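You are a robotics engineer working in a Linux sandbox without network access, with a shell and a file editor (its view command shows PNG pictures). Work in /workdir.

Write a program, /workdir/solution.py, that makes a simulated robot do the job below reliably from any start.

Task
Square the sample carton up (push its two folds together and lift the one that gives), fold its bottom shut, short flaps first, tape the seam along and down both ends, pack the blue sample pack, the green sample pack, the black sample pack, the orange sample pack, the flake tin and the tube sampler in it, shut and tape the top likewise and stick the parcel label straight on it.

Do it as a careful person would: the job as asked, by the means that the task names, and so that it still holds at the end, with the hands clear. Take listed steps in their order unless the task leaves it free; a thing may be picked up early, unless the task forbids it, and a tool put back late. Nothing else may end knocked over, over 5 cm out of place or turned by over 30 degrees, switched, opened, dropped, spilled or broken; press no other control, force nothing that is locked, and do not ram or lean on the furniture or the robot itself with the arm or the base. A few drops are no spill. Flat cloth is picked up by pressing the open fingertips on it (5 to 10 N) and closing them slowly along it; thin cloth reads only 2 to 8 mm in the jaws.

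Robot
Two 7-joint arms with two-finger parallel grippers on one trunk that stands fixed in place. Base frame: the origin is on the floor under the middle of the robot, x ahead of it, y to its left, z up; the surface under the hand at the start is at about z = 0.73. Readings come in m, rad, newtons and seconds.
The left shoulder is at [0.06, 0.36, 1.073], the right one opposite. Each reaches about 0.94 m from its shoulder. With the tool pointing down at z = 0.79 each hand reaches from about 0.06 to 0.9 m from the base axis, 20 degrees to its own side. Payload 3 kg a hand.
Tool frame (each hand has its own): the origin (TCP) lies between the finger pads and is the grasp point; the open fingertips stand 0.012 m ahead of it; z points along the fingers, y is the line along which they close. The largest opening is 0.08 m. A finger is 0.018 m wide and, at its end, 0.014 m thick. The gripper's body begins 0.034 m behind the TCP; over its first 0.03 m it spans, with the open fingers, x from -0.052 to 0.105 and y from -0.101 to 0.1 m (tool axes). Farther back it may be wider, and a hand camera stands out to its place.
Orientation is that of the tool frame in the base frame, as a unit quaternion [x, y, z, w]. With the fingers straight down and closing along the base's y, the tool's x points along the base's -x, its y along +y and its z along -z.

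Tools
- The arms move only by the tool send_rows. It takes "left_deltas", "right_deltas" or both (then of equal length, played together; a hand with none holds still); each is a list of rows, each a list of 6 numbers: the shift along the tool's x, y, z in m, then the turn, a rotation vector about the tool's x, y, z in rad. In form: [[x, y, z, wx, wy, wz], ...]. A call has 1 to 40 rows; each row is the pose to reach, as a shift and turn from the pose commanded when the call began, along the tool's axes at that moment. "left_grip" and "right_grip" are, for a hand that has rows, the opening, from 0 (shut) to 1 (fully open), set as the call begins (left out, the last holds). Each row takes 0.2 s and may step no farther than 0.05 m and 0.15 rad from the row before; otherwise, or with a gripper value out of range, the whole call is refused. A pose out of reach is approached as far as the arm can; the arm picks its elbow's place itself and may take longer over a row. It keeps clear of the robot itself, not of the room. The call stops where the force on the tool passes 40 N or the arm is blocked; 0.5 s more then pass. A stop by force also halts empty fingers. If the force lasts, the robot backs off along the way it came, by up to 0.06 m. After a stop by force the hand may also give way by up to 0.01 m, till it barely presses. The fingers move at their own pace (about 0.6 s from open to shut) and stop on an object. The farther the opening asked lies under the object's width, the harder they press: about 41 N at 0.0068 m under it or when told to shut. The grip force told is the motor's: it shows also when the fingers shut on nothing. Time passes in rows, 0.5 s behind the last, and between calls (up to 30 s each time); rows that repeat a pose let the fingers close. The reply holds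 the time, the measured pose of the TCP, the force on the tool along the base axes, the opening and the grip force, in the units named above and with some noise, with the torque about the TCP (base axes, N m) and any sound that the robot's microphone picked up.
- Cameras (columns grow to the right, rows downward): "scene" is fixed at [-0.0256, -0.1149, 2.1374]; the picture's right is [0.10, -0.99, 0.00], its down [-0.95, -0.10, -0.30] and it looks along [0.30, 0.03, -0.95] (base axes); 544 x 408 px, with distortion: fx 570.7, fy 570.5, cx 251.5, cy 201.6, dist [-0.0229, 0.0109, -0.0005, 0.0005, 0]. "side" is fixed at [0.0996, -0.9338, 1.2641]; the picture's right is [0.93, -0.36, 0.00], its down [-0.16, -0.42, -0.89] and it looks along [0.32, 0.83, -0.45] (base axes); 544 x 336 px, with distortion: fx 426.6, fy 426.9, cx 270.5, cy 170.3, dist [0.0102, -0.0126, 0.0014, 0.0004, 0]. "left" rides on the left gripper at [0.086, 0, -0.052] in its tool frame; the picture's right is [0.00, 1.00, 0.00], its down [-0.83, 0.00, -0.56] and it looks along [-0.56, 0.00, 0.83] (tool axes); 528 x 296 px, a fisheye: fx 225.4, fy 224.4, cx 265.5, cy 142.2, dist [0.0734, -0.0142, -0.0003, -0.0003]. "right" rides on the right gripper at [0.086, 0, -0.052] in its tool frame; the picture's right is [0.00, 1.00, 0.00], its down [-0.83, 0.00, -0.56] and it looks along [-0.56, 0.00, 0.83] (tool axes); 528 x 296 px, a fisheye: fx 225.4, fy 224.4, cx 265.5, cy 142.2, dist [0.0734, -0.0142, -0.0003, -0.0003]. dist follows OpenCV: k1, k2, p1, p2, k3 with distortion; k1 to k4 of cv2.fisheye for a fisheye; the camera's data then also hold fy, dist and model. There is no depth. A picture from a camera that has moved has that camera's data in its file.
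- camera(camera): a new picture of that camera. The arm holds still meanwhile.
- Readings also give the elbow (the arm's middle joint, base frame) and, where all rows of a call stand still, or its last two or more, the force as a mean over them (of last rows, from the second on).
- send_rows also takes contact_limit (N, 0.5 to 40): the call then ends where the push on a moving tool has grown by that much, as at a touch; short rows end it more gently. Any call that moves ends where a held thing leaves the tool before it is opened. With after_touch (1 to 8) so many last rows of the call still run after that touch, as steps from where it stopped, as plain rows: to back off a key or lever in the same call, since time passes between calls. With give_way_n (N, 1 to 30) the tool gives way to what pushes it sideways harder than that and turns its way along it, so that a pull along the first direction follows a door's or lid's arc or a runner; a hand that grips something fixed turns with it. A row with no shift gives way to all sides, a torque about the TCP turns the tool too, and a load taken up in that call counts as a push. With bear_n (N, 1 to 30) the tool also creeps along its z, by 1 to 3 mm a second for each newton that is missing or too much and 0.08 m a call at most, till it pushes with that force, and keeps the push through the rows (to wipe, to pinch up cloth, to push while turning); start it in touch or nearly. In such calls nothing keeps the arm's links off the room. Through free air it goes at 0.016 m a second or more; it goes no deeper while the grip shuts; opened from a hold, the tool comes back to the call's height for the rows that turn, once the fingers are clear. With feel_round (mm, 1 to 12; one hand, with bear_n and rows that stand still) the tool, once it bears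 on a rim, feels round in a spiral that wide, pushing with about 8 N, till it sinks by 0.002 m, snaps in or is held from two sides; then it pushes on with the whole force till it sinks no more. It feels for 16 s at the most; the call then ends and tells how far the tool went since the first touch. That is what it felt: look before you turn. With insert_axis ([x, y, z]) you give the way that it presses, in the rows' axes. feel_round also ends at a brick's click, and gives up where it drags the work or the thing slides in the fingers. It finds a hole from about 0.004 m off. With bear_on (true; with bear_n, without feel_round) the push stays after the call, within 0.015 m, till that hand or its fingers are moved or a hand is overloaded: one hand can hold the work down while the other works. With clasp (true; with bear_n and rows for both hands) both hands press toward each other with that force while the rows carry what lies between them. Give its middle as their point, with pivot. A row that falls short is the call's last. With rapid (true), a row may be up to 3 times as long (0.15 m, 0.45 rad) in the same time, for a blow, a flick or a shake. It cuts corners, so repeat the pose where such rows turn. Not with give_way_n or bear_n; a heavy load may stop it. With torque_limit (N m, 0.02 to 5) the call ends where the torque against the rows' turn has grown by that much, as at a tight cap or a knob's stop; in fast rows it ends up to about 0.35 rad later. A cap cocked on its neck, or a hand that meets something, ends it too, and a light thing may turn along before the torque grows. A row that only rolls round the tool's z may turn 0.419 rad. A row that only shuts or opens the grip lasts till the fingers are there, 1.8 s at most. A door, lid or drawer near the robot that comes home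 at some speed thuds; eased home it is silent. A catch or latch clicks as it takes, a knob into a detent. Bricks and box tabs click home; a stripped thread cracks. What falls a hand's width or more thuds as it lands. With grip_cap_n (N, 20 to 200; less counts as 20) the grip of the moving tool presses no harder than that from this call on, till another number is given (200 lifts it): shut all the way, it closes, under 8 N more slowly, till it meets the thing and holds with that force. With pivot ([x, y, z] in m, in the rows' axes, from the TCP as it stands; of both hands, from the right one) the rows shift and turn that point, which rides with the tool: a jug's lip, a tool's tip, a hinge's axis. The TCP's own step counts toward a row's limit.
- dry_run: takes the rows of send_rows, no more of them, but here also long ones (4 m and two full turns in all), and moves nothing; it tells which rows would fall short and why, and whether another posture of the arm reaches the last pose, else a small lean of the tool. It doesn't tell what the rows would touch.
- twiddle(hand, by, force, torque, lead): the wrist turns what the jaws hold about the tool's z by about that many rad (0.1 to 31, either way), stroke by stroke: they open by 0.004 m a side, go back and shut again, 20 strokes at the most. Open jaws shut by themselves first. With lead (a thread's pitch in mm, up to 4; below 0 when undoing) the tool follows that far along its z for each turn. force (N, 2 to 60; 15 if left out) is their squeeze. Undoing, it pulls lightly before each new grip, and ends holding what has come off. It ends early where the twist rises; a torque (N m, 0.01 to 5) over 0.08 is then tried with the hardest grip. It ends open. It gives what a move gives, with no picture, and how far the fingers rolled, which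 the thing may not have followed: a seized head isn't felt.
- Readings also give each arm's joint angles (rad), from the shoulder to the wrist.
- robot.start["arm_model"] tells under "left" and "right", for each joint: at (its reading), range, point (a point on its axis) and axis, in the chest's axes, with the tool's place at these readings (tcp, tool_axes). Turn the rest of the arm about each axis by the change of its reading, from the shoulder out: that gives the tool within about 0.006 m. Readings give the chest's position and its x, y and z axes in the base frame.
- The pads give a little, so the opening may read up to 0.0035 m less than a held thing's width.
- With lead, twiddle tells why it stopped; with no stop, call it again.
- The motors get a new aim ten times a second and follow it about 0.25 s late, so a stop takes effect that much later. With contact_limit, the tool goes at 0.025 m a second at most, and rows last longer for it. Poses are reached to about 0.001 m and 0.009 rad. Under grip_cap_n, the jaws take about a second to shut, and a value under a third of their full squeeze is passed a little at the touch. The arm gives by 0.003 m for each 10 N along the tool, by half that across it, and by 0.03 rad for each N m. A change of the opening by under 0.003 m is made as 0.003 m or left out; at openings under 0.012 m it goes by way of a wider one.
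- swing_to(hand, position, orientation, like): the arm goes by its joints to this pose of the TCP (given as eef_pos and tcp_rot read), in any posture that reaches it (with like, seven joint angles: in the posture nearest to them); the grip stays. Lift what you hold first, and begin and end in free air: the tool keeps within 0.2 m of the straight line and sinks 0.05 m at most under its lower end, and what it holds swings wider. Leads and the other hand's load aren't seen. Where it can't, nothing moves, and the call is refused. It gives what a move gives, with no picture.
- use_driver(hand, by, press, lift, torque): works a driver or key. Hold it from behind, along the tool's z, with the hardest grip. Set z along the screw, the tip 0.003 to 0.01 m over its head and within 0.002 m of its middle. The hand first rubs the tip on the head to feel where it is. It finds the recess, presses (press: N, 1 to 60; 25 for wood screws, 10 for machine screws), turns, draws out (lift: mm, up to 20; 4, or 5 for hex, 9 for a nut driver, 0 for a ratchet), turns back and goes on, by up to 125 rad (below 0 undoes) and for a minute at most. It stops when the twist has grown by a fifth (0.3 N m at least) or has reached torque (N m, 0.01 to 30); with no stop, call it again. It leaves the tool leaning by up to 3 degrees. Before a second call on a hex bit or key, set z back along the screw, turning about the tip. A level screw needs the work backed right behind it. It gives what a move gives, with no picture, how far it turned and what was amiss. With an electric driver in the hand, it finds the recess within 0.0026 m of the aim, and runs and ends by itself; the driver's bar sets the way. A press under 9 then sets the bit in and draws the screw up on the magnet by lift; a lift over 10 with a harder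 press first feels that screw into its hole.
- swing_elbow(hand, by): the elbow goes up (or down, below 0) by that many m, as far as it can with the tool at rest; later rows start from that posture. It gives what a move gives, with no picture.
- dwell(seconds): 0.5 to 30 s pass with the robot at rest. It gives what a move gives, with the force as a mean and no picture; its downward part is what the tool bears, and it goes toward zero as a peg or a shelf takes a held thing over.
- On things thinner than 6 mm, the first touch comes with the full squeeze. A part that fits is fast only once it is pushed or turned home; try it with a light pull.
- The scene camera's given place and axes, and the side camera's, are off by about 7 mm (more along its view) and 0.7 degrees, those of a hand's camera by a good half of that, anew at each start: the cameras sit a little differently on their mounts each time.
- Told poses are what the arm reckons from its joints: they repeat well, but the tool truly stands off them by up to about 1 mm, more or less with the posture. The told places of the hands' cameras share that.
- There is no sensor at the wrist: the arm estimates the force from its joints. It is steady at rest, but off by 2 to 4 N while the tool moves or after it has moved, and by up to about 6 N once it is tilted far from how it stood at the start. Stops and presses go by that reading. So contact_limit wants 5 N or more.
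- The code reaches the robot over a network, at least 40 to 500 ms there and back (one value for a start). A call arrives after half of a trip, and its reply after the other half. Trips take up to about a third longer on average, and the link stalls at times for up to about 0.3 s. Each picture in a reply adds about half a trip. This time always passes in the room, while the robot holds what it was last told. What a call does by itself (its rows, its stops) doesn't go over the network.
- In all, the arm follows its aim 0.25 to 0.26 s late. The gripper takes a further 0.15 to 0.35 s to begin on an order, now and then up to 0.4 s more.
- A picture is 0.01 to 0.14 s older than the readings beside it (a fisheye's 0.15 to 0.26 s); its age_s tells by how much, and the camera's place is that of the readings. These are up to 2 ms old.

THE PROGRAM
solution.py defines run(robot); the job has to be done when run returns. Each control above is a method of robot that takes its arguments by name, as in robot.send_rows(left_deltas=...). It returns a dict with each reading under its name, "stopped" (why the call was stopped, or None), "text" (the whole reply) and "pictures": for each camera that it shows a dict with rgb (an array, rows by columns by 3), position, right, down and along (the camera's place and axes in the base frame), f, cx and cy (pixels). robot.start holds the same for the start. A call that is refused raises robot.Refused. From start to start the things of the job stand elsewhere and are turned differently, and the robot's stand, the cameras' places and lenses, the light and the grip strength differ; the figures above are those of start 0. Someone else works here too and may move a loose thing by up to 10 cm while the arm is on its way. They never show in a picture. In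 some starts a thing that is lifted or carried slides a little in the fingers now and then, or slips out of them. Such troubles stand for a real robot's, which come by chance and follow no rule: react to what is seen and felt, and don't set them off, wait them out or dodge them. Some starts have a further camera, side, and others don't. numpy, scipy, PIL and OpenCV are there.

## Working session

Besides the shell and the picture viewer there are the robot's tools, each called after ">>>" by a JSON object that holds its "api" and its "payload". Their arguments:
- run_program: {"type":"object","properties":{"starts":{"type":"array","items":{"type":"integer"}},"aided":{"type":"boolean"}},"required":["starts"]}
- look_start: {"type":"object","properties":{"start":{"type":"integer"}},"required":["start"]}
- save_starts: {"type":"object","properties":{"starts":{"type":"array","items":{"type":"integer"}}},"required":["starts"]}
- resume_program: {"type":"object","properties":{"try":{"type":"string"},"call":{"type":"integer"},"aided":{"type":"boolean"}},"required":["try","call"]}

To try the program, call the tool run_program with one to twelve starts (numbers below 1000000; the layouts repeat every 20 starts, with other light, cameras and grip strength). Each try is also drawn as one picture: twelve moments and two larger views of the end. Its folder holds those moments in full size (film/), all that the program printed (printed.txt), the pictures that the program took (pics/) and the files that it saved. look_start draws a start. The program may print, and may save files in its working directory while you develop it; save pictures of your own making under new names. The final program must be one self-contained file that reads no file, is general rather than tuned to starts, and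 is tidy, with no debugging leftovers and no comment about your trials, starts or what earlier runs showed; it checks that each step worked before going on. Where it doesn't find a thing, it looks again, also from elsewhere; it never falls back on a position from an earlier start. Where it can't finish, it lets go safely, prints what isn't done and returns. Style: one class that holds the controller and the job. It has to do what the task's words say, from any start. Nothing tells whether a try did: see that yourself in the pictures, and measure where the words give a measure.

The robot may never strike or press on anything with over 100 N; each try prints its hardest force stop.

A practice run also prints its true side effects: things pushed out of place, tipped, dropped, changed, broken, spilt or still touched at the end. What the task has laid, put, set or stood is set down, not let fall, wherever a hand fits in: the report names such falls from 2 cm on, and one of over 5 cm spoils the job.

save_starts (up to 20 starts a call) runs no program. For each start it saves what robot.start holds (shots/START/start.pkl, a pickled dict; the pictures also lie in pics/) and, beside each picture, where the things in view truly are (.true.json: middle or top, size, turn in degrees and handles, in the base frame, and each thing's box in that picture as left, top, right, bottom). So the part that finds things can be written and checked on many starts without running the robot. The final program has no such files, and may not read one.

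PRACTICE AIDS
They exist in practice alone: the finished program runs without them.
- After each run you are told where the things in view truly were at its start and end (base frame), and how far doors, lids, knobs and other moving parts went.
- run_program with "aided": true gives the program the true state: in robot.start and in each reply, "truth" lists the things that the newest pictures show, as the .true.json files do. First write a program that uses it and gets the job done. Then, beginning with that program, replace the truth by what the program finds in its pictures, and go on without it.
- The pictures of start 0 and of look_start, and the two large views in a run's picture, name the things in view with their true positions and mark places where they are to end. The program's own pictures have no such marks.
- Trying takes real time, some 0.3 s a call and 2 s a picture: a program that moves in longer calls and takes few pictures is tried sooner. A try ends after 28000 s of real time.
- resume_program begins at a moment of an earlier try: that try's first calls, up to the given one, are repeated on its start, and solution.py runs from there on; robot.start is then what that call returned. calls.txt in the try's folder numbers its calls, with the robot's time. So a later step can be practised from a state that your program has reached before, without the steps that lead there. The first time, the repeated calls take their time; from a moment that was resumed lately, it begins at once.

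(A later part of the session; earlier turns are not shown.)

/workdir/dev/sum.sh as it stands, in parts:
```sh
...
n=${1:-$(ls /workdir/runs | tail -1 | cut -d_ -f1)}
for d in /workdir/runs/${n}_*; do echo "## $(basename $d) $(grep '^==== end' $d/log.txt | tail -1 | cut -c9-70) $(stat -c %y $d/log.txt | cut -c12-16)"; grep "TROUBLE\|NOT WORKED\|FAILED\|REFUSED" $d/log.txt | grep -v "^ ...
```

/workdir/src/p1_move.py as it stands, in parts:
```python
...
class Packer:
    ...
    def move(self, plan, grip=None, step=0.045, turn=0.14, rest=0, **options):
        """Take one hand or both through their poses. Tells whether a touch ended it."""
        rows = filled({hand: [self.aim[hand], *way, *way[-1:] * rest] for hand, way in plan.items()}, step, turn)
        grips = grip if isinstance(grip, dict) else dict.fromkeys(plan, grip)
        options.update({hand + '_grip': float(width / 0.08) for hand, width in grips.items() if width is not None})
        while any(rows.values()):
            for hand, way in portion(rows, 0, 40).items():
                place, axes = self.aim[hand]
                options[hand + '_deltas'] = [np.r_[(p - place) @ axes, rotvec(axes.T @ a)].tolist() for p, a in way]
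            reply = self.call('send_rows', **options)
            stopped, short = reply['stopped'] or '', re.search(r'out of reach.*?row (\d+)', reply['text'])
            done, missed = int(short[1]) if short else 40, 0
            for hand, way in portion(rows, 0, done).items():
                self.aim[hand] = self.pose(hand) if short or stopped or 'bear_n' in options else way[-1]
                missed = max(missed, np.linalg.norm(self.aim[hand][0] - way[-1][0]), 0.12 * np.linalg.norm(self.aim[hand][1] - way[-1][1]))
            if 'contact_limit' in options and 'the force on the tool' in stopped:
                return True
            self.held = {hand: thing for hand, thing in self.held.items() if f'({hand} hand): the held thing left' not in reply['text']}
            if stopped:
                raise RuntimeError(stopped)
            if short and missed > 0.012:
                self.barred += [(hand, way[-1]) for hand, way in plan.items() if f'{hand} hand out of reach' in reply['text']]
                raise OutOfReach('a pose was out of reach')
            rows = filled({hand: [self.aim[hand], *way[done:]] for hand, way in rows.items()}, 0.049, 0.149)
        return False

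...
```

```bash
cd /workdir; sed -n '/==== 1 /,/==== 2 /p' runs/089_start142/log.txt | grep -v "^elbow\|lift_elbows\|park\|back_off" | cut -c1-190 | sed 's/stopped in row/STOP/; s/the force on the tool//' | head -120; sed -n 1,50p src/p0b_ways.py
```

```text
==== 1 squaring the carton up
rank (array([  0.4103,  -0.0061, 259.9898,   2.    ]), 'right', -12) [0.3626 0.1179 0.124  0.0565]
rank (180,) [ 0.2874  0.1804  0.2293 -2.6216]
      T fT=0
#13 21s glide<rise<swing  l p[0.3592 0.0625 1.0798] F[ 0.4 -1.5 -0.3] o0.0801 
#14 22s swing<approach<begin  l p[0.3812 0.1167 1.1403] F[-0.3  0.2  0.3] o0.0801 
#15 25s swing<approach<begin  l p[0.3814 0.0158 0.8593] F[-1.3 -0.2  0.3] o0.0801 
      T bT=0
#16 27s swing<approach<begin  r p[ 0.3814 -0.286   1.1401] F[-0.9  1.   1.1] o0.0801 
#17 29s swing<approach<begin  r p[ 0.3821 -0.1849  0.8608] F[-0.2 -0.5  0.5] o0.0801 
#18 30s approach<begin<drag  l p[0.3816 0.0157 0.8587] F[-0.3 -1.1  0.1] o0.0479 r p[ 0.3821 -0.1847  0.8603] F[-0.7 -0.2 -0.2] o0.0479 
#19 30s picture<confirm_carton<drag left 
#20 30s picture<confirm_carton<drag right 
      T rT=0
carton [  0.3815  -0.0049 270.0107   2.0001] 0.38
carton [  0.3813  -0.0143 270.7237   2.0003] 0.471 [  0.3813  -0.0143 270.7237   2.0003] 0.471
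#21 34s drag<make_room<square_up  l p[0.3823 0.0166 0.7615] F[-0.6 -0.7  0.8] o0.0479 r p[ 0.382  -0.1845  0.7625] F[ 1.3  0.6 -0.6] o0.0479 
#22 37s bear<drag<make_room  l p[0.3821 0.016  0.7532] F[-2.1  2.1  9. ] o0.0479 
#23 40s bear<drag<make_room  l p[0.3823 0.0159 0.7532] F[-2.   2.3  9.4] o0.0479 r p[ 0.3829 -0.184   0.7557] F[ 2.5 -0.4  7.3] o0.0479 
      T in=[0.336,0.0,0.813]
#24 42s drag<make_room<square_up  l p[0.4133 0.0143 0.7534] F[-4.6  0.5  9.5] o0.0473 r p[ 0.3797 -0.183   0.7557] F[-0.6  0.4  7.7] o0.0483 
      T c=[0.407,-0.001,0.732],-100.0,0 in=[0.363,0.006,0.813]
#25 44s drag<make_room<square_up  l p[0.4137 0.0157 0.8112] F[-0.6  0.9 -0.9] o0.0479 r p[ 0.3784 -0.1847  0.8117] F[-0.8  0.8 -0.3] o0.0479 
      T c=[0.408,-0.001,0.732],-100.0,0 in=[0.364,0.006,0.813]
rank (90,) [ 1.      1.      0.5674 -1.4969]
#26 46s glide<approach<begin  l p[0.3958 0.0427 0.9962] F[-1.8 -0.9  1.6] o0.0801 r p[ 0.3957 -0.2119  0.9963] F[ 0.9 -0.9  0.4] o0.0801 
#27 46s picture<look<see_carton left 
#28 46s picture<look<see_carton right 
carton [  0.4092  -0.0055 260.3969   2.0003] 0.873
carton [  0.4091  -0.0055 260.4164   2.0003] 0.873
rank (array([  0.4092,  -0.0055, 260.3969,   2.    ]), 'right', -12) [ 0.368  -0.383  -3.863  -3.8382]
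#29 49s glide<approach<square_up  l p[0.4308 0.1227 0.8628] F[-0.7  0.1 -0.3] o0.0640 r p[ 0.3928 -0.2726  0.8668] F[0.3 0.4 1.1] o0.0000 
#30 49s picture<confirm_carton<square_up left 
#31 49s picture<confirm_carton<square_up right 
      T rw=2
carton [  0.409   -0.0057 260.4338   1.9998] 0.694
carton [  0.4083  -0.0062 260.6029   1.9997] 0.789
#32 51s square_up  l p[0.4305 0.1211 0.7686] F[ 0.  -1.4  0.3] o0.0640 r p[ 0.3589 -0.2891  0.7719] F[-0.5  0.4  0. ] o0.0000 
#33 53s square_up  l p[0.4309 0.1208 0.7479] F[-1.6  1.5  0.6] o0.0640 r p[ 0.359  -0.289   0.7509] F[-1.1 -0.2  0.2] o0.0000 STOP 4 (left hand):  changed by a
      T c=[0.408,-0.002,0.733],-100.0,1 in=[0.363,0.005,0.815]
TROUBLE squaring the carton up something lies beside a fold
      T c=[0.408,-0.002,0.732],-100.0,0 in=[0.364,0.006,0.813]
rank (90,) [ 1.      1.      0.565  -1.4969]
#41 75s glide<approach<begin  l p[0.3934 0.0411 0.9988] F[-0.6 -1.4  1.9] o0.0791 r p[ 0.3959 -0.2112  0.9997] F[ 1.5 -0.2 -0.1] o0.0798 
#42 75s picture<look<see_carton left 
#43 75s picture<look<see_carton right 
carton [  0.4094  -0.006  260.4218   1.9996] 0.891
NOT WORKED squaring the carton up
rank (array([  0.4094,  -0.006 , 260.4218,   2.    ]), 'right', -12) [ 0.3695 -0.383  -3.8621 -3.838 ]
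#44 78s glide<approach<square_up  l p[0.431  0.1224 0.8632] F[ 0.6 -0.2  0.9] o0.0640 r p[ 0.393  -0.2735  0.8669] F[-0.9  0.5 -0.4] o0.0000 
#45 78s picture<confirm_carton<square_up left 
#46 78s picture<confirm_carton<square_up right 
carton [  0.4093  -0.0062 260.4341   1.9996] 0.692
carton [  0.409   -0.0069 260.4489   1.9998] 0.699
#47 80s square_up  l p[0.4306 0.1211 0.7679] F[-0.8  0.4  1. ] o0.0640 r p[ 0.3599 -0.289   0.772 ] F[-0.3  0.5  0. ] o0.0000 
#48 82s square_up  l p[0.4313 0.121  0.7444] F[-0.9 -0.3  1.6] o0.0640 r p[ 0.36   -0.289   0.7492] F[-0.4 -0.6  0.3] o0.0000 
#49 84s square_up  l p[0.4321 0.1212 0.743 ] F[ 3.  25.9  3.6] o0.0640 r p[ 0.362  -0.2788  0.7463] F[ -4.9 -29.9   2.6] o0.0000 
      T c=[0.407,0.0,0.733],-99.0,1 in=[0.363,0.006,0.815]
#50 91s square_up  l p[0.4312 0.1189 0.7554] F[ 0.6  5.1 -2.1] o0.0640 r p[ 0.3821 -0.1685  0.8985] F[-0.4 -5.6  1.4] o0.0000 
      T lw=94 rw=94 c=[0.396,-0.059,0.737],-100.0,3 in=[0.353,-0.048,0.818]
#51 96s square_up  l p[0.4316 0.1209 0.7561] F[ 1.2 12.2 -1.2] o0.0640 r p[ 0.3825 -0.1687  0.8563] F[-4.7 -9.8 14. ] o0.0000 
      T lw=100 rw=100 c=[0.396,-0.06,0.733],-100.0,0 in=[0.352,-0.053,0.814]
#52 98s bear<square_up  r p[ 0.3821 -0.1702  0.8527] F[-1.4 -3.   0.9] o0.0000 STOP 3 (right hand):  passed its limit at 40 N (the readings are from after the 
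      T lw=98 rw=98 c=[0.397,-0.055,0.732],-100.0,0 in=[0.353,-0.048,0.814]
TROUBLE squaring the carton up STOP 3 (right hand):  passed its limit at 40 N (the readings are from after the stop); the commanded pose is now the measured on
      T lw=96 rw=96 c=[0.4,-0.037,0.744],-100.0,6 in=[0.355,-0.037,0.825]
      T lw=44 rw=44 c=[0.417,0.002,0.732],-99.0,0 in=[0.373,0.01,0.813]
rank (120,) [ 0.9472  1.      1.     -1.4969]
#59 117s glide<approach<begin  l p[0.3345 0.0442 1.0455] F[-2.   0.8  0.2] o0.0791 r p[ 0.3371 -0.1747  1.0478] F[-0.5  0.1 -0.8] o0.0801 
#61 118s picture<look<see_carton left 
#62 118s picture<look<see_carton right 
carton [  0.4185  -0.0012 260.6389  42.9394] 0.705
carton [  0.4198  -0.0007 261.8347   2.    ] 0.283 [  0.4277   0.0531 261.8202   2.    ] 0.284
NOT WORKED squaring the carton up
rank (array([  0.4507,  -0.0063, 280.6389,   2.    ]), 'right', 12) [0.3042 0.1984 0.13   0.0747]
rank (180,) [ 0.2282 -0.4333 -0.4333 -2.2774]
#63 123s glide<approach<begin  l p[0.42   0.0191 0.9637] F[-0.6 -0.3 -0.2] o0.0479 r p[ 0.3875 -0.1798  0.9638] F[-0.9  0.8  1. ] o0.0479 
#64 123s picture<confirm_carton<drag left 
#65 123s picture<confirm_carton<drag right 
carton [  0.4179  -0.001  260.5039  42.6282] 0.772
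#66 127s drag<make_room<square_up  l p[0.4221 0.0202 0.7613] F[ 0.8 -0.7  0.9] o0.0479 r p[ 0.3893 -0.1806  0.7617] F[0.2 0.1 1.8] o0.0479 
      T lw=4 rw=4 c=[0.397,0.024,0.732],-90.0,0 in=[0.352,0.024,0.814]
#67 130s bear<drag<make_room  l p[0.4223 0.0197 0.7542] F[1.  1.7 7.6] o0.0476 
      T lw=2 rw=2 in=[0.352,0.024,0.813]
#68 133s bear<drag<make_room  r p[ 0.3893 -0.1805  0.7556] F[-1.2 -1.1  8.8] o0.0479 
      T in=[0.352,0.024,0.814]
#69 138s drag<make_room<square_up  l p[0.4472 0.0131 0.7544] F[-1.1 -2.6  6.5] o0.0476 r p[ 0.4838 -0.1851  0.7557] F[-2.9  0.4  4.7] o0.0476 
      T c=[0.42,0.011,0.732],-75.0,0 in=[0.377,0.0,0.814]
#70 139s drag<make_room<square_up  l p[0.4462 0.0149 0.8103] F[-1.5 -0.3  0.5] o0.0479 r p[ 0.4833 -0.1852  0.8113] F[0.3 0.1 0.4] o0.0479 
      T lw=4 rw=4 in=[0.377,0.0,0.813]
rank (120,) [ 1.      1.      1.     -1.4969]
#71 141s glide<approach<begin  l p[0.4    0.0467 1.0476] F[ 0.2 -0.8 -0.1] o0.0801 r p[ 0.3975 -0.1749  1.0483] F[ 0.1 -1.2  0.3] o0.0801 
#72 141s picture<look<see_carton left 
#73 141s picture<look<see_carton right 
carton [  0.4236   0.0076 285.286    7.6209] 0.447 [  0.4743  -0.1148 195.6184  48.1067] 0.418
carton [  0.4143  -0.0035 262.4435  45.16  ] 0.071 [  0.4189   0.0039 284.527   52.1749] 0.414
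carton [  0.4189   0.0062 285.1161   3.2965] 0.7
carton [  0.4195   0.0064 285.3018   3.2942] 0.705
carton [  0.4541   0.0131 284.719   51.6696] 0.215 [  0.4356  -0.0606 284.5522  62.9806] 0.383
carton [  0.4588   0.0147 285.6584  66.4599] 0.162 [  0.4363  -0.0631 284.5563  63.914 ] 0.39
carton [  0.4597   0.0156 286.6045  77.7626] 0.225 [  0.4198   0.0015 284.2977  97.1756] 0.26
rank (array([  0.3729,  -0.006 , 265.1161,   2.    ]), 'right', -12) [ 0.2327 -0.383  -3.6437 -3.7217]
rank (90,) [ 0.1809  0.1606  0.0818 -2.83  ]
#74 149s glide<approach<begin  l p[ 0.5378 -0.0444  0.8592] F[ 0.3 -0.2  1.8] o0.0479 r p[ 0.3422 -0.0969  0.859 ] F[-0.6  0.5  1. ] o0.0479 
#75 149s picture<confirm_carton<drag left 
#76 149s picture<confirm_carton<drag right 
carton [  0.4183   0.0061 285.0554   1.9996] 0.409
carton [  0.4134   0.0049 285.3475   1.9995] 0.581 [  0.4134   0.0049 285.3475   1.9995] 0.581
#77 152s drag<make_room<square_up  l p[ 0.5373 -0.0453  0.7625] F[-0.5  0.4  0.9] o0.0479 r p[ 0.3427 -0.097   0.7623] F[-0.5  0.2 -0.1] o0.0479 
#78 155s bear<drag<make_room  l p[ 0.5371 -0.045   0.7556] F[-2.2 -0.7  6.7] o0.0479 
#79 158s bear<drag<make_room  r p[ 0.3425 -0.0975  0.7551] F[-1.  -0.9  9.7] o0.0479 
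      T bB=1
#80 162s drag<make_room<square_up  l p[ 0.4672 -0.0938  0.7555] F[1.6 2.6 3.8] o0.0479 r p[ 0.2667 -0.0775  0.7552] F[ 4.  -2.   9.5] o0.0483 
      T c=[0.376,-0.001,0.732],-94.0,0 in=[0.332,0.003,0.813]
#81 163s drag<make_room<square_up  l p[ 0.4682 -0.0936  0.8124] F[0.7 1.2 0.9] o0.0479 r p[ 0.2652 -0.0783  0.8109] F[ 0.8 -0.5  0.1] o0.0479 
      T bB=0 in=[0.331,0.003,0.813]
rank (90,) [ 0.7457  1.      0.3387 -1.4969]
#85 174s glide<rise<swing  l p[ 0.4728 -0.0929  1.0786] F[0.2 0.7 1.1] o0.0479 
#86 176s swing<approach<begin  l p[0.3658 0.141  1.1396] F[-0.2  0.  -0.3] o0.0479 
#87 178s swing<approach<begin  l p[0.3658 0.041  0.9991] F[-0.4  0.3  1.5] o0.0479 
def slid(lying, ahead, aside, turn):
    """The flat carton when its middle is shifted along its own axes, and it is turned about that."""
    shift = spin(Z, lying[2]) @ (WIDTH / 2 + ahead, aside, 0) - heading(lying[2] + turn) * WIDTH / 2
    return lying + (*shift[:2], turn, 0)


def drag_plan(lying, goal, turn):
    """Both hands come down on the flat carton, on a line that is turned so far from its length, and slide it to the goal."""
    def hands(place, *heights):
        top = vec(*place[:2], TABLE + 0.012) + heading(place[2]) * WIDTH / 2
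        return astride(top, heading(place[2] + turn), [(0.1, height, 5) for height in heights])

    return joined(hands(lying, 0.1 + WIDTH * np.sin(np.radians(lying[CORNER])), 0.008), *(hands(place, 0.008) for place in np.linspace(lying, goal, 4)[1:]), hands(goal, 0.06))


def squaring_plan(lying, pusher, tilt):
    """One hand stands at the fold that stays. The other pushes the fold that gives, and lifts it on its arc.

    Both lean a little at first, to push on the layers of card that make the carton open. Later the steep wall
    rolls on the body of the hand that stands, which rises with it and moves the carton on. In the last two poses
    that hand takes over on the upper wall, leaning away from the other arm.
    """
    root, along, across = axes_at(lying, 0)
    angles = np.array([lying[CORNER]] * 3 + [angle for angle in (10, 20, 30, 40, 50, 60, 70, 80, 86, 92) if angle > lying[CORNER] + 3])
    sine, cosine = np.sin(np.radians(angles)), np.cos(np.radians(angles))
    hinge = np.maximum(0.008, 0.052 + CARD * sine - 0.075 * cosine)
    stop, over = -LENGTH / 2 - 0.005 - hinge[0], np.r_[0.025, 0.002, 0 * angles[2:]]
    press = np.r_[0, 0, np.interp(angles[2:], (2, 10, 30, 65, 93), (0.01, 0.009, 0.002, 0.004, 0.003))]
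    aheads = stop + hinge + LENGTH + WIDTH * cosine + 0.009 + CARD * sine - press + np.r_[0.0105, 0.0105, 0 * angles[2:]]
    heights = WIDTH * sine - np.interp(angles, (70, 92), (0, 0.003)) + over
    lifts, parts = np.maximum(0.075 * sine - 0.061, 0) + over + 0.001, np.interp(angles, (20, 45), (1, 0))
    pushing = [at_tips(root + along * ahead + Z * height, spin(across, -11 * part) @ lean(across, tilt * part, along))
               for ahead, height, part in zip(aheads, heights, parts)]
    standing = [at_tips(root + along * (stop + push) + Z * lift, lean(-along, 5 * part, -along)) for push, lift, part in zip(press, lifts, parts)]
    apart = spin(along, 15 * round(along[0]) * OUTWARD[pusher][1])
    top = at_tips(root + along * (aheads[-1] - 0.125) + Z * (WIDTH + 2 * CARD + 0.003), apart @ lean(-along, 15, -along))
    ways = pushing + [shifted(pushing[-1], Z * -0.047), shifted(pushing[-1], Z * 0.09 + along * 0.06)], standing + [top, shifted(top, -along * 0.09 - Z * 0.045)]
    return {hand: raised(hand, way[0], 0.095) + way for hand, way in zip((pusher, OTHER[pusher]), ways)}


def beside(rim, out, points, aside=0):
    """A hand at one side of the carton: its tips' distance from the middle, their height over the rim, its lean."""
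    return [at_tips(rim + out * reach + Z * height, spin(out, aside) @ lean(out, tilt, out)) for reach, height, tilt in points]


def astride(rim, out, points, apart=0):
    """Both hands at facing sides. Where one is behind the other, they lean apart by up to so many degrees."""
    return {hand: beside(rim, out * side, points, -apart * out[0]) for hand, side in zip(HANDS, (1, -1))}
```

```bash
cd /workdir; for r in 140 154 149 158 136 144; do echo "=== $r";  sed -n '/==== 1 /,/==== 2 /p' runs/089_start$r/log.txt | grep -v "^elbow\|lift_elbows\|park\|back_off\|drag\|glide\|swing\|^rank\|picture\|^carton" | cut -c1-170 | sed 's/stopped in row/STOP/; s/the force on the tool//; s/ in=.*//; s/square_up//; s/(the readings.*//; s/changed by as.*//' | paste -s -d' ' | sed 's/#/\n#/g' | sed 's/  */ /g' | grep -v "^$" | awk '/bear</{n++} {a[NR]=$0} END{for(i=1;i<=NR;i++) if (a[i] ~ /p\[[^]]* 0\.(8[4-9]|9)[0-9]* *\]/) print a[i]}' | head -$([ $r = 140 ] && echo 26 || echo 9) | cut -c1-200; done
```

```text
=== 140
#44 86s l p[0.4675 0.1228 0.7585] F[ 0.4 19.6 5.9] o0.0641 r p[ 0.4649 -0.175 0.9044] F[ -1.1 -13.4 15.2] o0.0000 T lw=84 rw=84 c=[0.467,-0.037,0.732],-90.0,0 
#45 88s r p[ 0.4658 -0.1754 0.9049] F[-0.2 -2.9 3.2] o0.0000 STOP 5 (right hand): T lw=85 rw=85 c=[0.467,-0.038,0.732],-90.0,0 
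#46 91s bear< r p[ 0.4662 -0.1741 0.9045] F[-5.3 -5.8 25.5] o0.0000 T c=[0.468,-0.038,0.732],-90.0,0 
#47 92s l p[0.4676 0.1356 0.7875] F[-0.7 -0.1 -0.6] o0.0641 r p[ 0.4664 -0.1733 0.9044] F[-4.2 -2.9 24.6] o0.0000 T lw=86 rw=86 
#48 95s l p[ 0.4694 -0.0314 0.9474] F[0.5 0.7 2.2] o0.0641 r p[ 0.4667 -0.1736 0.9044] F[-5.3 -3.4 23.7] o0.0000 
#49 97s l p[ 0.4692 -0.0318 0.9208] F[ 0.4 -0.2 1.5] o0.0641 r p[ 0.4669 -0.1737 0.9044] F[-4.5 -3.9 23.8] o0.0000 T c=[0.468,-0.038,0.732],-89.0,0 
#50 100s bear< l p[ 0.4692 -0.0334 0.9105] F[-2.7 0.6 14. ] o0.0643 r p[ 0.4668 -0.1747 0.9044] F[-0.9 -5.9 22.6] o0.0000 T lw=85 rw=85 
#51 102s l p[ 0.4694 -0.035 0.9106] F[-3.5 -1.6 14.6] o0.0643 r p[ 0.4628 -0.2334 0.9802] F[ 1.1 0.9 -0.7] o0.0000 
#52 104s overbend< l p[0.4694 0.0042 0.909 ] F[-9.3 1.5 31.6] o0.0643 T lw=99 rw=99 c=[0.469,-0.038,0.732],-89.0,0 
#53 105s overbend< l p[0.4697 0.0148 0.9069] F[-9.8 3.8 31.7] o0.0643 T lw=102 rw=102 c=[0.469,-0.038,0.732],-90.0,0 
#54 106s overbend< l p[0.4702 0.0259 0.904 ] F[-8.9 7.5 31.4] o0.0643 T lw=107 rw=107 
#55 108s overbend< l p[0.4722 0.0364 0.8992] F[-5.5 7.8 27.8] o0.0643 T lw=112 rw=112 c=[0.472,-0.042,0.732],-89.0,0 
#56 109s overbend< l p[0.4731 0.0434 0.8961] F[-1.8 1.1 5.5] o0.0641 STOP 2 (left hand): passed its limit at 40 N (the reading T lw=115 rw=115 c=[0.472,-0.052,0.732],-89.0,0 TROUBLE squaring the carto
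#71 139s l p[0.4677 0.0814 0.7686] F[ 2. -0.2 2. ] o0.0641 r p[ 0.4711 -0.2737 0.8986] F[ 1.2 -0.3 -0.3] o0.0000 
#72 140s l p[0.4683 0.0814 0.7455] F[ 1.4 -1.1 2.3] o0.0641 r p[ 0.4715 -0.2739 0.875 ] F[ 0.7 -0.2 0.2] o0.0000 
#73 142s l p[0.4683 0.0809 0.7454] F[-1.9 8.1 6.3] o0.0641 r p[ 0.4716 -0.2635 0.8777] F[ -0.7 -14.7 12.6] o0.0000 T lw=57 rw=57 
#74 145s l p[0.4682 0.0838 0.7569] F[ 0. 13.3 0.7] o0.0641 r p[ 0.4725 -0.2113 0.9049] F[ 1.6 -7.8 15.2] o0.0000 T lw=88 rw=88 
#75 147s r p[ 0.4721 -0.2106 0.9054] F[ 1. -1.5 3.8] o0.0000 STOP 6 (right hand): T lw=89 rw=89 
#76 151s bear< r p[ 0.4723 -0.2097 0.9049] F[-1.5 -2.6 25.4] o0.0000 
#77 152s l p[0.4674 0.0957 0.7862] F[ 0.7 -1. 0.5] o0.0641 r p[ 0.4723 -0.2092 0.9049] F[-1. -1.1 24.7] o0.0000 
#78 155s l p[ 0.471 -0.0735 0.9443] F[1.6 1.8 0.5] o0.0641 r p[ 0.4727 -0.2091 0.9052] F[ 1.1 -1.3 23.2] o0.0000 
#79 157s l p[ 0.4707 -0.0738 0.9171] F[ 0.7 -0.8 1.9] o0.0641 r p[ 0.4727 -0.2092 0.9052] F[ 0.6 -0.9 23.5] o0.0000 
#80 160s bear< l p[ 0.4711 -0.0741 0.9111] F[-2.4 0.5 13.5] o0.0637 r p[ 0.4728 -0.2094 0.9051] F[-1.1 -2. 24.8] o0.0000 
#81 162s l p[ 0.4713 -0.0752 0.9108] F[-2.1 -2.7 14.2] o0.0641 r p[ 0.4708 -0.2696 0.9788] F[ 0.4 -0.1 0.6] o0.0000 
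#82 164s overbend< l p[ 0.4708 -0.0371 0.9073] F[-2.5 2.1 25.5] o0.0641 T lw=102 rw=102 
#83 166s overbend< l p[ 0.4707 -0.026 0.904 ] F[-5.9 5.2 29.2] o0.0641 T lw=107 rw=107 
=== 154
#27 52s l p[0.4708 0.1582 0.7607] F[ 8.6 22.8 6.9] o0.0639 r p[ 0.3771 -0.1277 0.9039] F[ -7.6 -17.8 16.4] o0.0000 T lw=82 rw=82 c=[0.423,0.01,0.732],-107.0,0 
#28 54s r p[ 0.3785 -0.1269 0.9041] F[-4.5 -7.3 7.9] o0.0000 STOP 5 (right hand): passed its limit at 41 N T lw=83 rw=83 c=[0.424,0.01,0.732],-107.0,0 
#29 57s bear< r p[ 0.3791 -0.1252 0.9037] F[-7.7 -7.6 22.4] o0.0000 T c=[0.423,0.01,0.732],-107.0,0 
#30 59s l p[0.4737 0.1702 0.7899] F[-0.2 -0.4 -0.2] o0.0639 r p[ 0.3793 -0.1247 0.9038] F[-7. -4.6 24.3] o0.0000 T lw=84 rw=84 c=[0.424,0.01,0.732],-107.0,0 
#31 62s l p[0.4275 0.0136 0.9519] F[-0.9 -2.5 -1.1] o0.0639 r p[ 0.3796 -0.1248 0.9038] F[-5.4 -5.1 24.1] o0.0000 
#32 65s l p[0.4268 0.0115 0.9248] F[ 0.7 -2.6 0.9] o0.0639 r p[ 0.3796 -0.1248 0.9038] F[-5. -4.7 23.8] o0.0000 
#33 68s bear< l p[0.4267 0.0107 0.9103] F[-4.2 0.1 13.7] o0.0639 r p[ 0.3796 -0.1256 0.9035] F[-4.7 -7.1 23.2] o0.0000 T lw=83 rw=83 
#34 70s l p[0.4267 0.0099 0.91 ] F[-7. -4. 14.5] o0.0639 r p[ 0.3589 -0.1817 0.979 ] F[-1.7 -0.2 0.2] o0.0000 T 
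#35 72s overbend< l p[0.439 0.0473 0.9099] F[-9.1 2.5 35.5] o0.0639 T lw=97 rw=97 
=== 149
#16 30s l p[0.6276 0.1713 0.7581] F[-0.3 8.2 -1.2] o0.0640 r p[ 0.6231 -0.1236 0.8997] F[-0.1 -6.3 2.4] o0.0000 T lw=91 rw=91 c=[0.627,0.0,0.732],-91.0,0 
#17 36s r p[ 0.6239 -0.122 0.8624] F[ 1.1 -4.3 0.9] o0.0000 STOP 24 (right hand): T lw=93 rw=93 c=[0.626,-0.001,0.732],-91.0,0 
#18 39s bear< r p[ 0.6246 -0.1212 0.8592] F[-0.7 -3.1 1.8] o0.0099 STOP 8 (right hand): passed its limit at 40 N T c=[0.626,0.001,0.732],-91.0,0 TROUBLE squaring the carton up STOP 8 (right hand): pas
#57 121s l p[0.626 0.179 0.756] F[-0.6 5.1 -2.3] o0.0640 r p[ 0.6253 -0.1135 0.8991] F[-0.9 -5.8 -1.1] o0.0000 T lw=94 rw=94 c=[0.627,-0.001,0.737],-90.0,2 
#58 127s r p[ 0.6259 -0.1132 0.8628] F[ 1.9 -2.8 1.8] o0.0000 STOP 24 (right hand): T lw=92 rw=92 c=[0.628,0.011,0.732],-90.0,0 
#59 130s bear< r p[ 0.6268 -0.111 0.8617] F[-2.7 -5.6 21.3] o0.0000 T lw=93 rw=93 c=[0.628,0.01,0.732],-90.0,0 
#60 133s l p[0.626 0.1924 0.7854] F[-2.4 -0.2 -0.8] o0.0640 r p[ 0.6265 -0.1093 0.859 ] F[-5.3 -0.2 23.4] o0.0000 T lw=94 rw=94 c=[0.628,0.011,0.732],-90.0,0 
#61 136s l p[0.628 0.0245 0.9415] F[-0.3 1.2 0.7] o0.0640 r p[ 0.6267 -0.1088 0.859 ] F[-2.4 -0.2 24.2] o0.0000 
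#62 139s l p[0.6281 0.0231 0.9152] F[-0.6 -2. -0.2] o0.0640 r p[ 0.6267 -0.1089 0.859 ] F[-1.9 -0.2 24.1] o0.0000 
=== 158
#16 25s l p[0.5812 0.2287 0.757 ] F[-0.4 6.1 1.5] o0.0639 r p[ 0.5828 -0.067 0.8999] F[ 1.4 -7.4 5.1] o0.0000 T lw=90 rw=90 c=[0.58,0.06,0.732],-90.0,0 
#17 27s r p[ 0.5823 -0.0664 0.8882] F[ 0.2 -2.3 3.1] o0.0000 STOP 10 (right hand): T 
#18 30s bear< r p[ 0.5828 -0.0636 0.8623] F[-5.1 -6. 24.5] o0.0000 T lw=92 rw=92 c=[0.579,0.06,0.732],-90.0,0 TROUBLE squaring the carton up the carton was not under the hand T lw=101 rw=101 c=[0.58,0
#45 84s l p[0.5393 0.2138 0.7561] F[-1.3 5.1 -3.8] o0.0639 r p[ 0.5555 -0.0776 0.899 ] F[ 0.3 -6. 1.2] o0.0000 T lw=94 rw=94 c=[0.547,0.037,0.734],-87.0,1 
#46 90s r p[ 0.5559 -0.0774 0.8624] F[-0.2 -4. 3.5] o0.0000 STOP 24 (right hand): T lw=92 rw=92 c=[0.546,0.046,0.732],-87.0,0 
#47 93s bear< r p[ 0.5566 -0.0759 0.8619] F[-2.8 -6.4 21.7] o0.0000 T lw=93 rw=93 
#48 94s l p[0.5385 0.2273 0.786 ] F[-0.5 -1. -0.7] o0.0639 r p[ 0.5555 -0.0737 0.8588] F[-4.9 -1.1 23.4] o0.0000 T lw=94 rw=94 c=[0.546,0.047,0.732],-87.0,0 
#49 97s l p[0.5488 0.0583 0.9435] F[-0.2 -2.2 -0.3] o0.0639 r p[ 0.5557 -0.0737 0.8588] F[-3.8 0. 23.5] o0.0000 T 
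#50 98s l p[0.5484 0.0577 0.9162] F[ 0.7 -1.8 1.3] o0.0639 r p[ 0.5558 -0.0738 0.8588] F[-4. -0.1 22.7] o0.0000 
=== 136
#27 42s l p[0.5049 0.1738 0.756 ] F[0.7 6.3 0.5] o0.0640 r p[ 0.5403 -0.118 0.8994] F[ 0.5 -7.1 1.5] o0.0000 T lw=92 rw=92 c=[0.53,0.004,0.732],-83.0,0 
#28 48s r p[ 0.5405 -0.1177 0.8586] F[ -2.8 -10.7 15. ] o0.0000 T lw=96 rw=96 c=[0.53,-0.002,0.732],-83.0,0 
#29 51s bear< r p[ 0.5408 -0.1176 0.8585] F[ -4.7 -10.7 23.7] o0.0000 
#30 53s l p[0.5025 0.184 0.785 ] F[ 0.7 4.2 -3.2] o0.0640 r p[ 0.5411 -0.1144 0.8489] F[-5.5 -4.6 23.3] o0.0000 T lw=100 rw=100 c=[0.529,-0.002,0.735],-83.0,2 
#31 55s l p[0.5241 0.0112 0.9396] F[1. 1.4 0. ] o0.0640 r p[ 0.5414 -0.1129 0.8483] F[-3.8 -2.1 22.5] o0.0000 T lw=99 rw=99 c=[0.529,-0.002,0.732],-83.0,0 
#32 57s l p[0.5239 0.0111 0.9128] F[ 0.8 -1.4 1.6] o0.0640 r p[ 0.5415 -0.113 0.8481] F[-4. -2.8 24.1] o0.0000 
#33 60s bear< l p[0.5246 0.0111 0.9091] F[-1.1 0.5 15.5] o0.0640 r p[ 0.5416 -0.1129 0.8481] F[-3.2 -2.6 23.3] o0.0000 T c=[0.53,-0.002,0.732],-83.0,0 
#34 61s l p[0.5248 0.0107 0.9093] F[-1.1 -1. 12.5] o0.0640 r p[ 0.5447 -0.1733 0.9661] F[ 1.2 -1. -1.7] o0.0000 
#35 63s overbend< l p[0.5201 0.0486 0.8987] F[ 0.1 -0.8 7.1] o0.0640 T lw=113 rw=113 
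=== 144
#27 67s l p[0.6155 0.0316 0.7609] F[15.2 9. 1.1] o0.0641 r p[ 0.3474 -0.1038 0.9043] F[-10.8 -4.8 15.9] o0.0000 T lw=84 rw=84 c=[0.471,-0.038,0.732],-153.0,0 
#28 69s r p[ 0.3486 -0.1031 0.9046] F[-2. -1.2 0.7] o0.0000 STOP 5 (right hand): T lw=85 rw=85 
#29 72s bear< r p[ 0.3503 -0.102 0.9044] F[-4. -4. 23.6] o0.0000 
#30 74s l p[0.6262 0.0374 0.7904] F[-1.9 3.5 0.2] o0.0641 r p[ 0.3508 -0.1016 0.9046] F[-1.5 -2.8 23.2] o0.0000 T lw=86 rw=86 
#31 76s l p[ 0.4748 -0.0359 0.9487] F[ 1.5 0. -0.8] o0.0641 r p[ 0.3512 -0.1014 0.9046] F[-1.3 -3.4 24.9] o0.0000 
#32 78s l p[ 0.474 -0.0367 0.9216] F[0.1 0.5 0. ] o0.0000 r p[ 0.3515 -0.1014 0.9045] F[-1.5 -3.1 25.4] o0.0000 T c=[0.472,-0.038,0.732],-153.0,0 
#33 81s bear< l p[ 0.4746 -0.0369 0.9115] F[-2.3 3. 13.9] o0.0000 r p[ 0.3516 -0.1014 0.9045] F[-0.2 -3.1 24.3] o0.0000 
#34 82s l p[ 0.4749 -0.0369 0.9115] F[-1.3 3.3 12.9] o0.0000 r p[ 0.2958 -0.1311 0.9791] F[ 0.8 -0.5 -0.4] o0.0000 
#35 84s overbend< l p[ 0.5121 -0.0179 0.9086] F[-0.7 7.9 23.5] o0.0000 T lw=101 rw=101 
```

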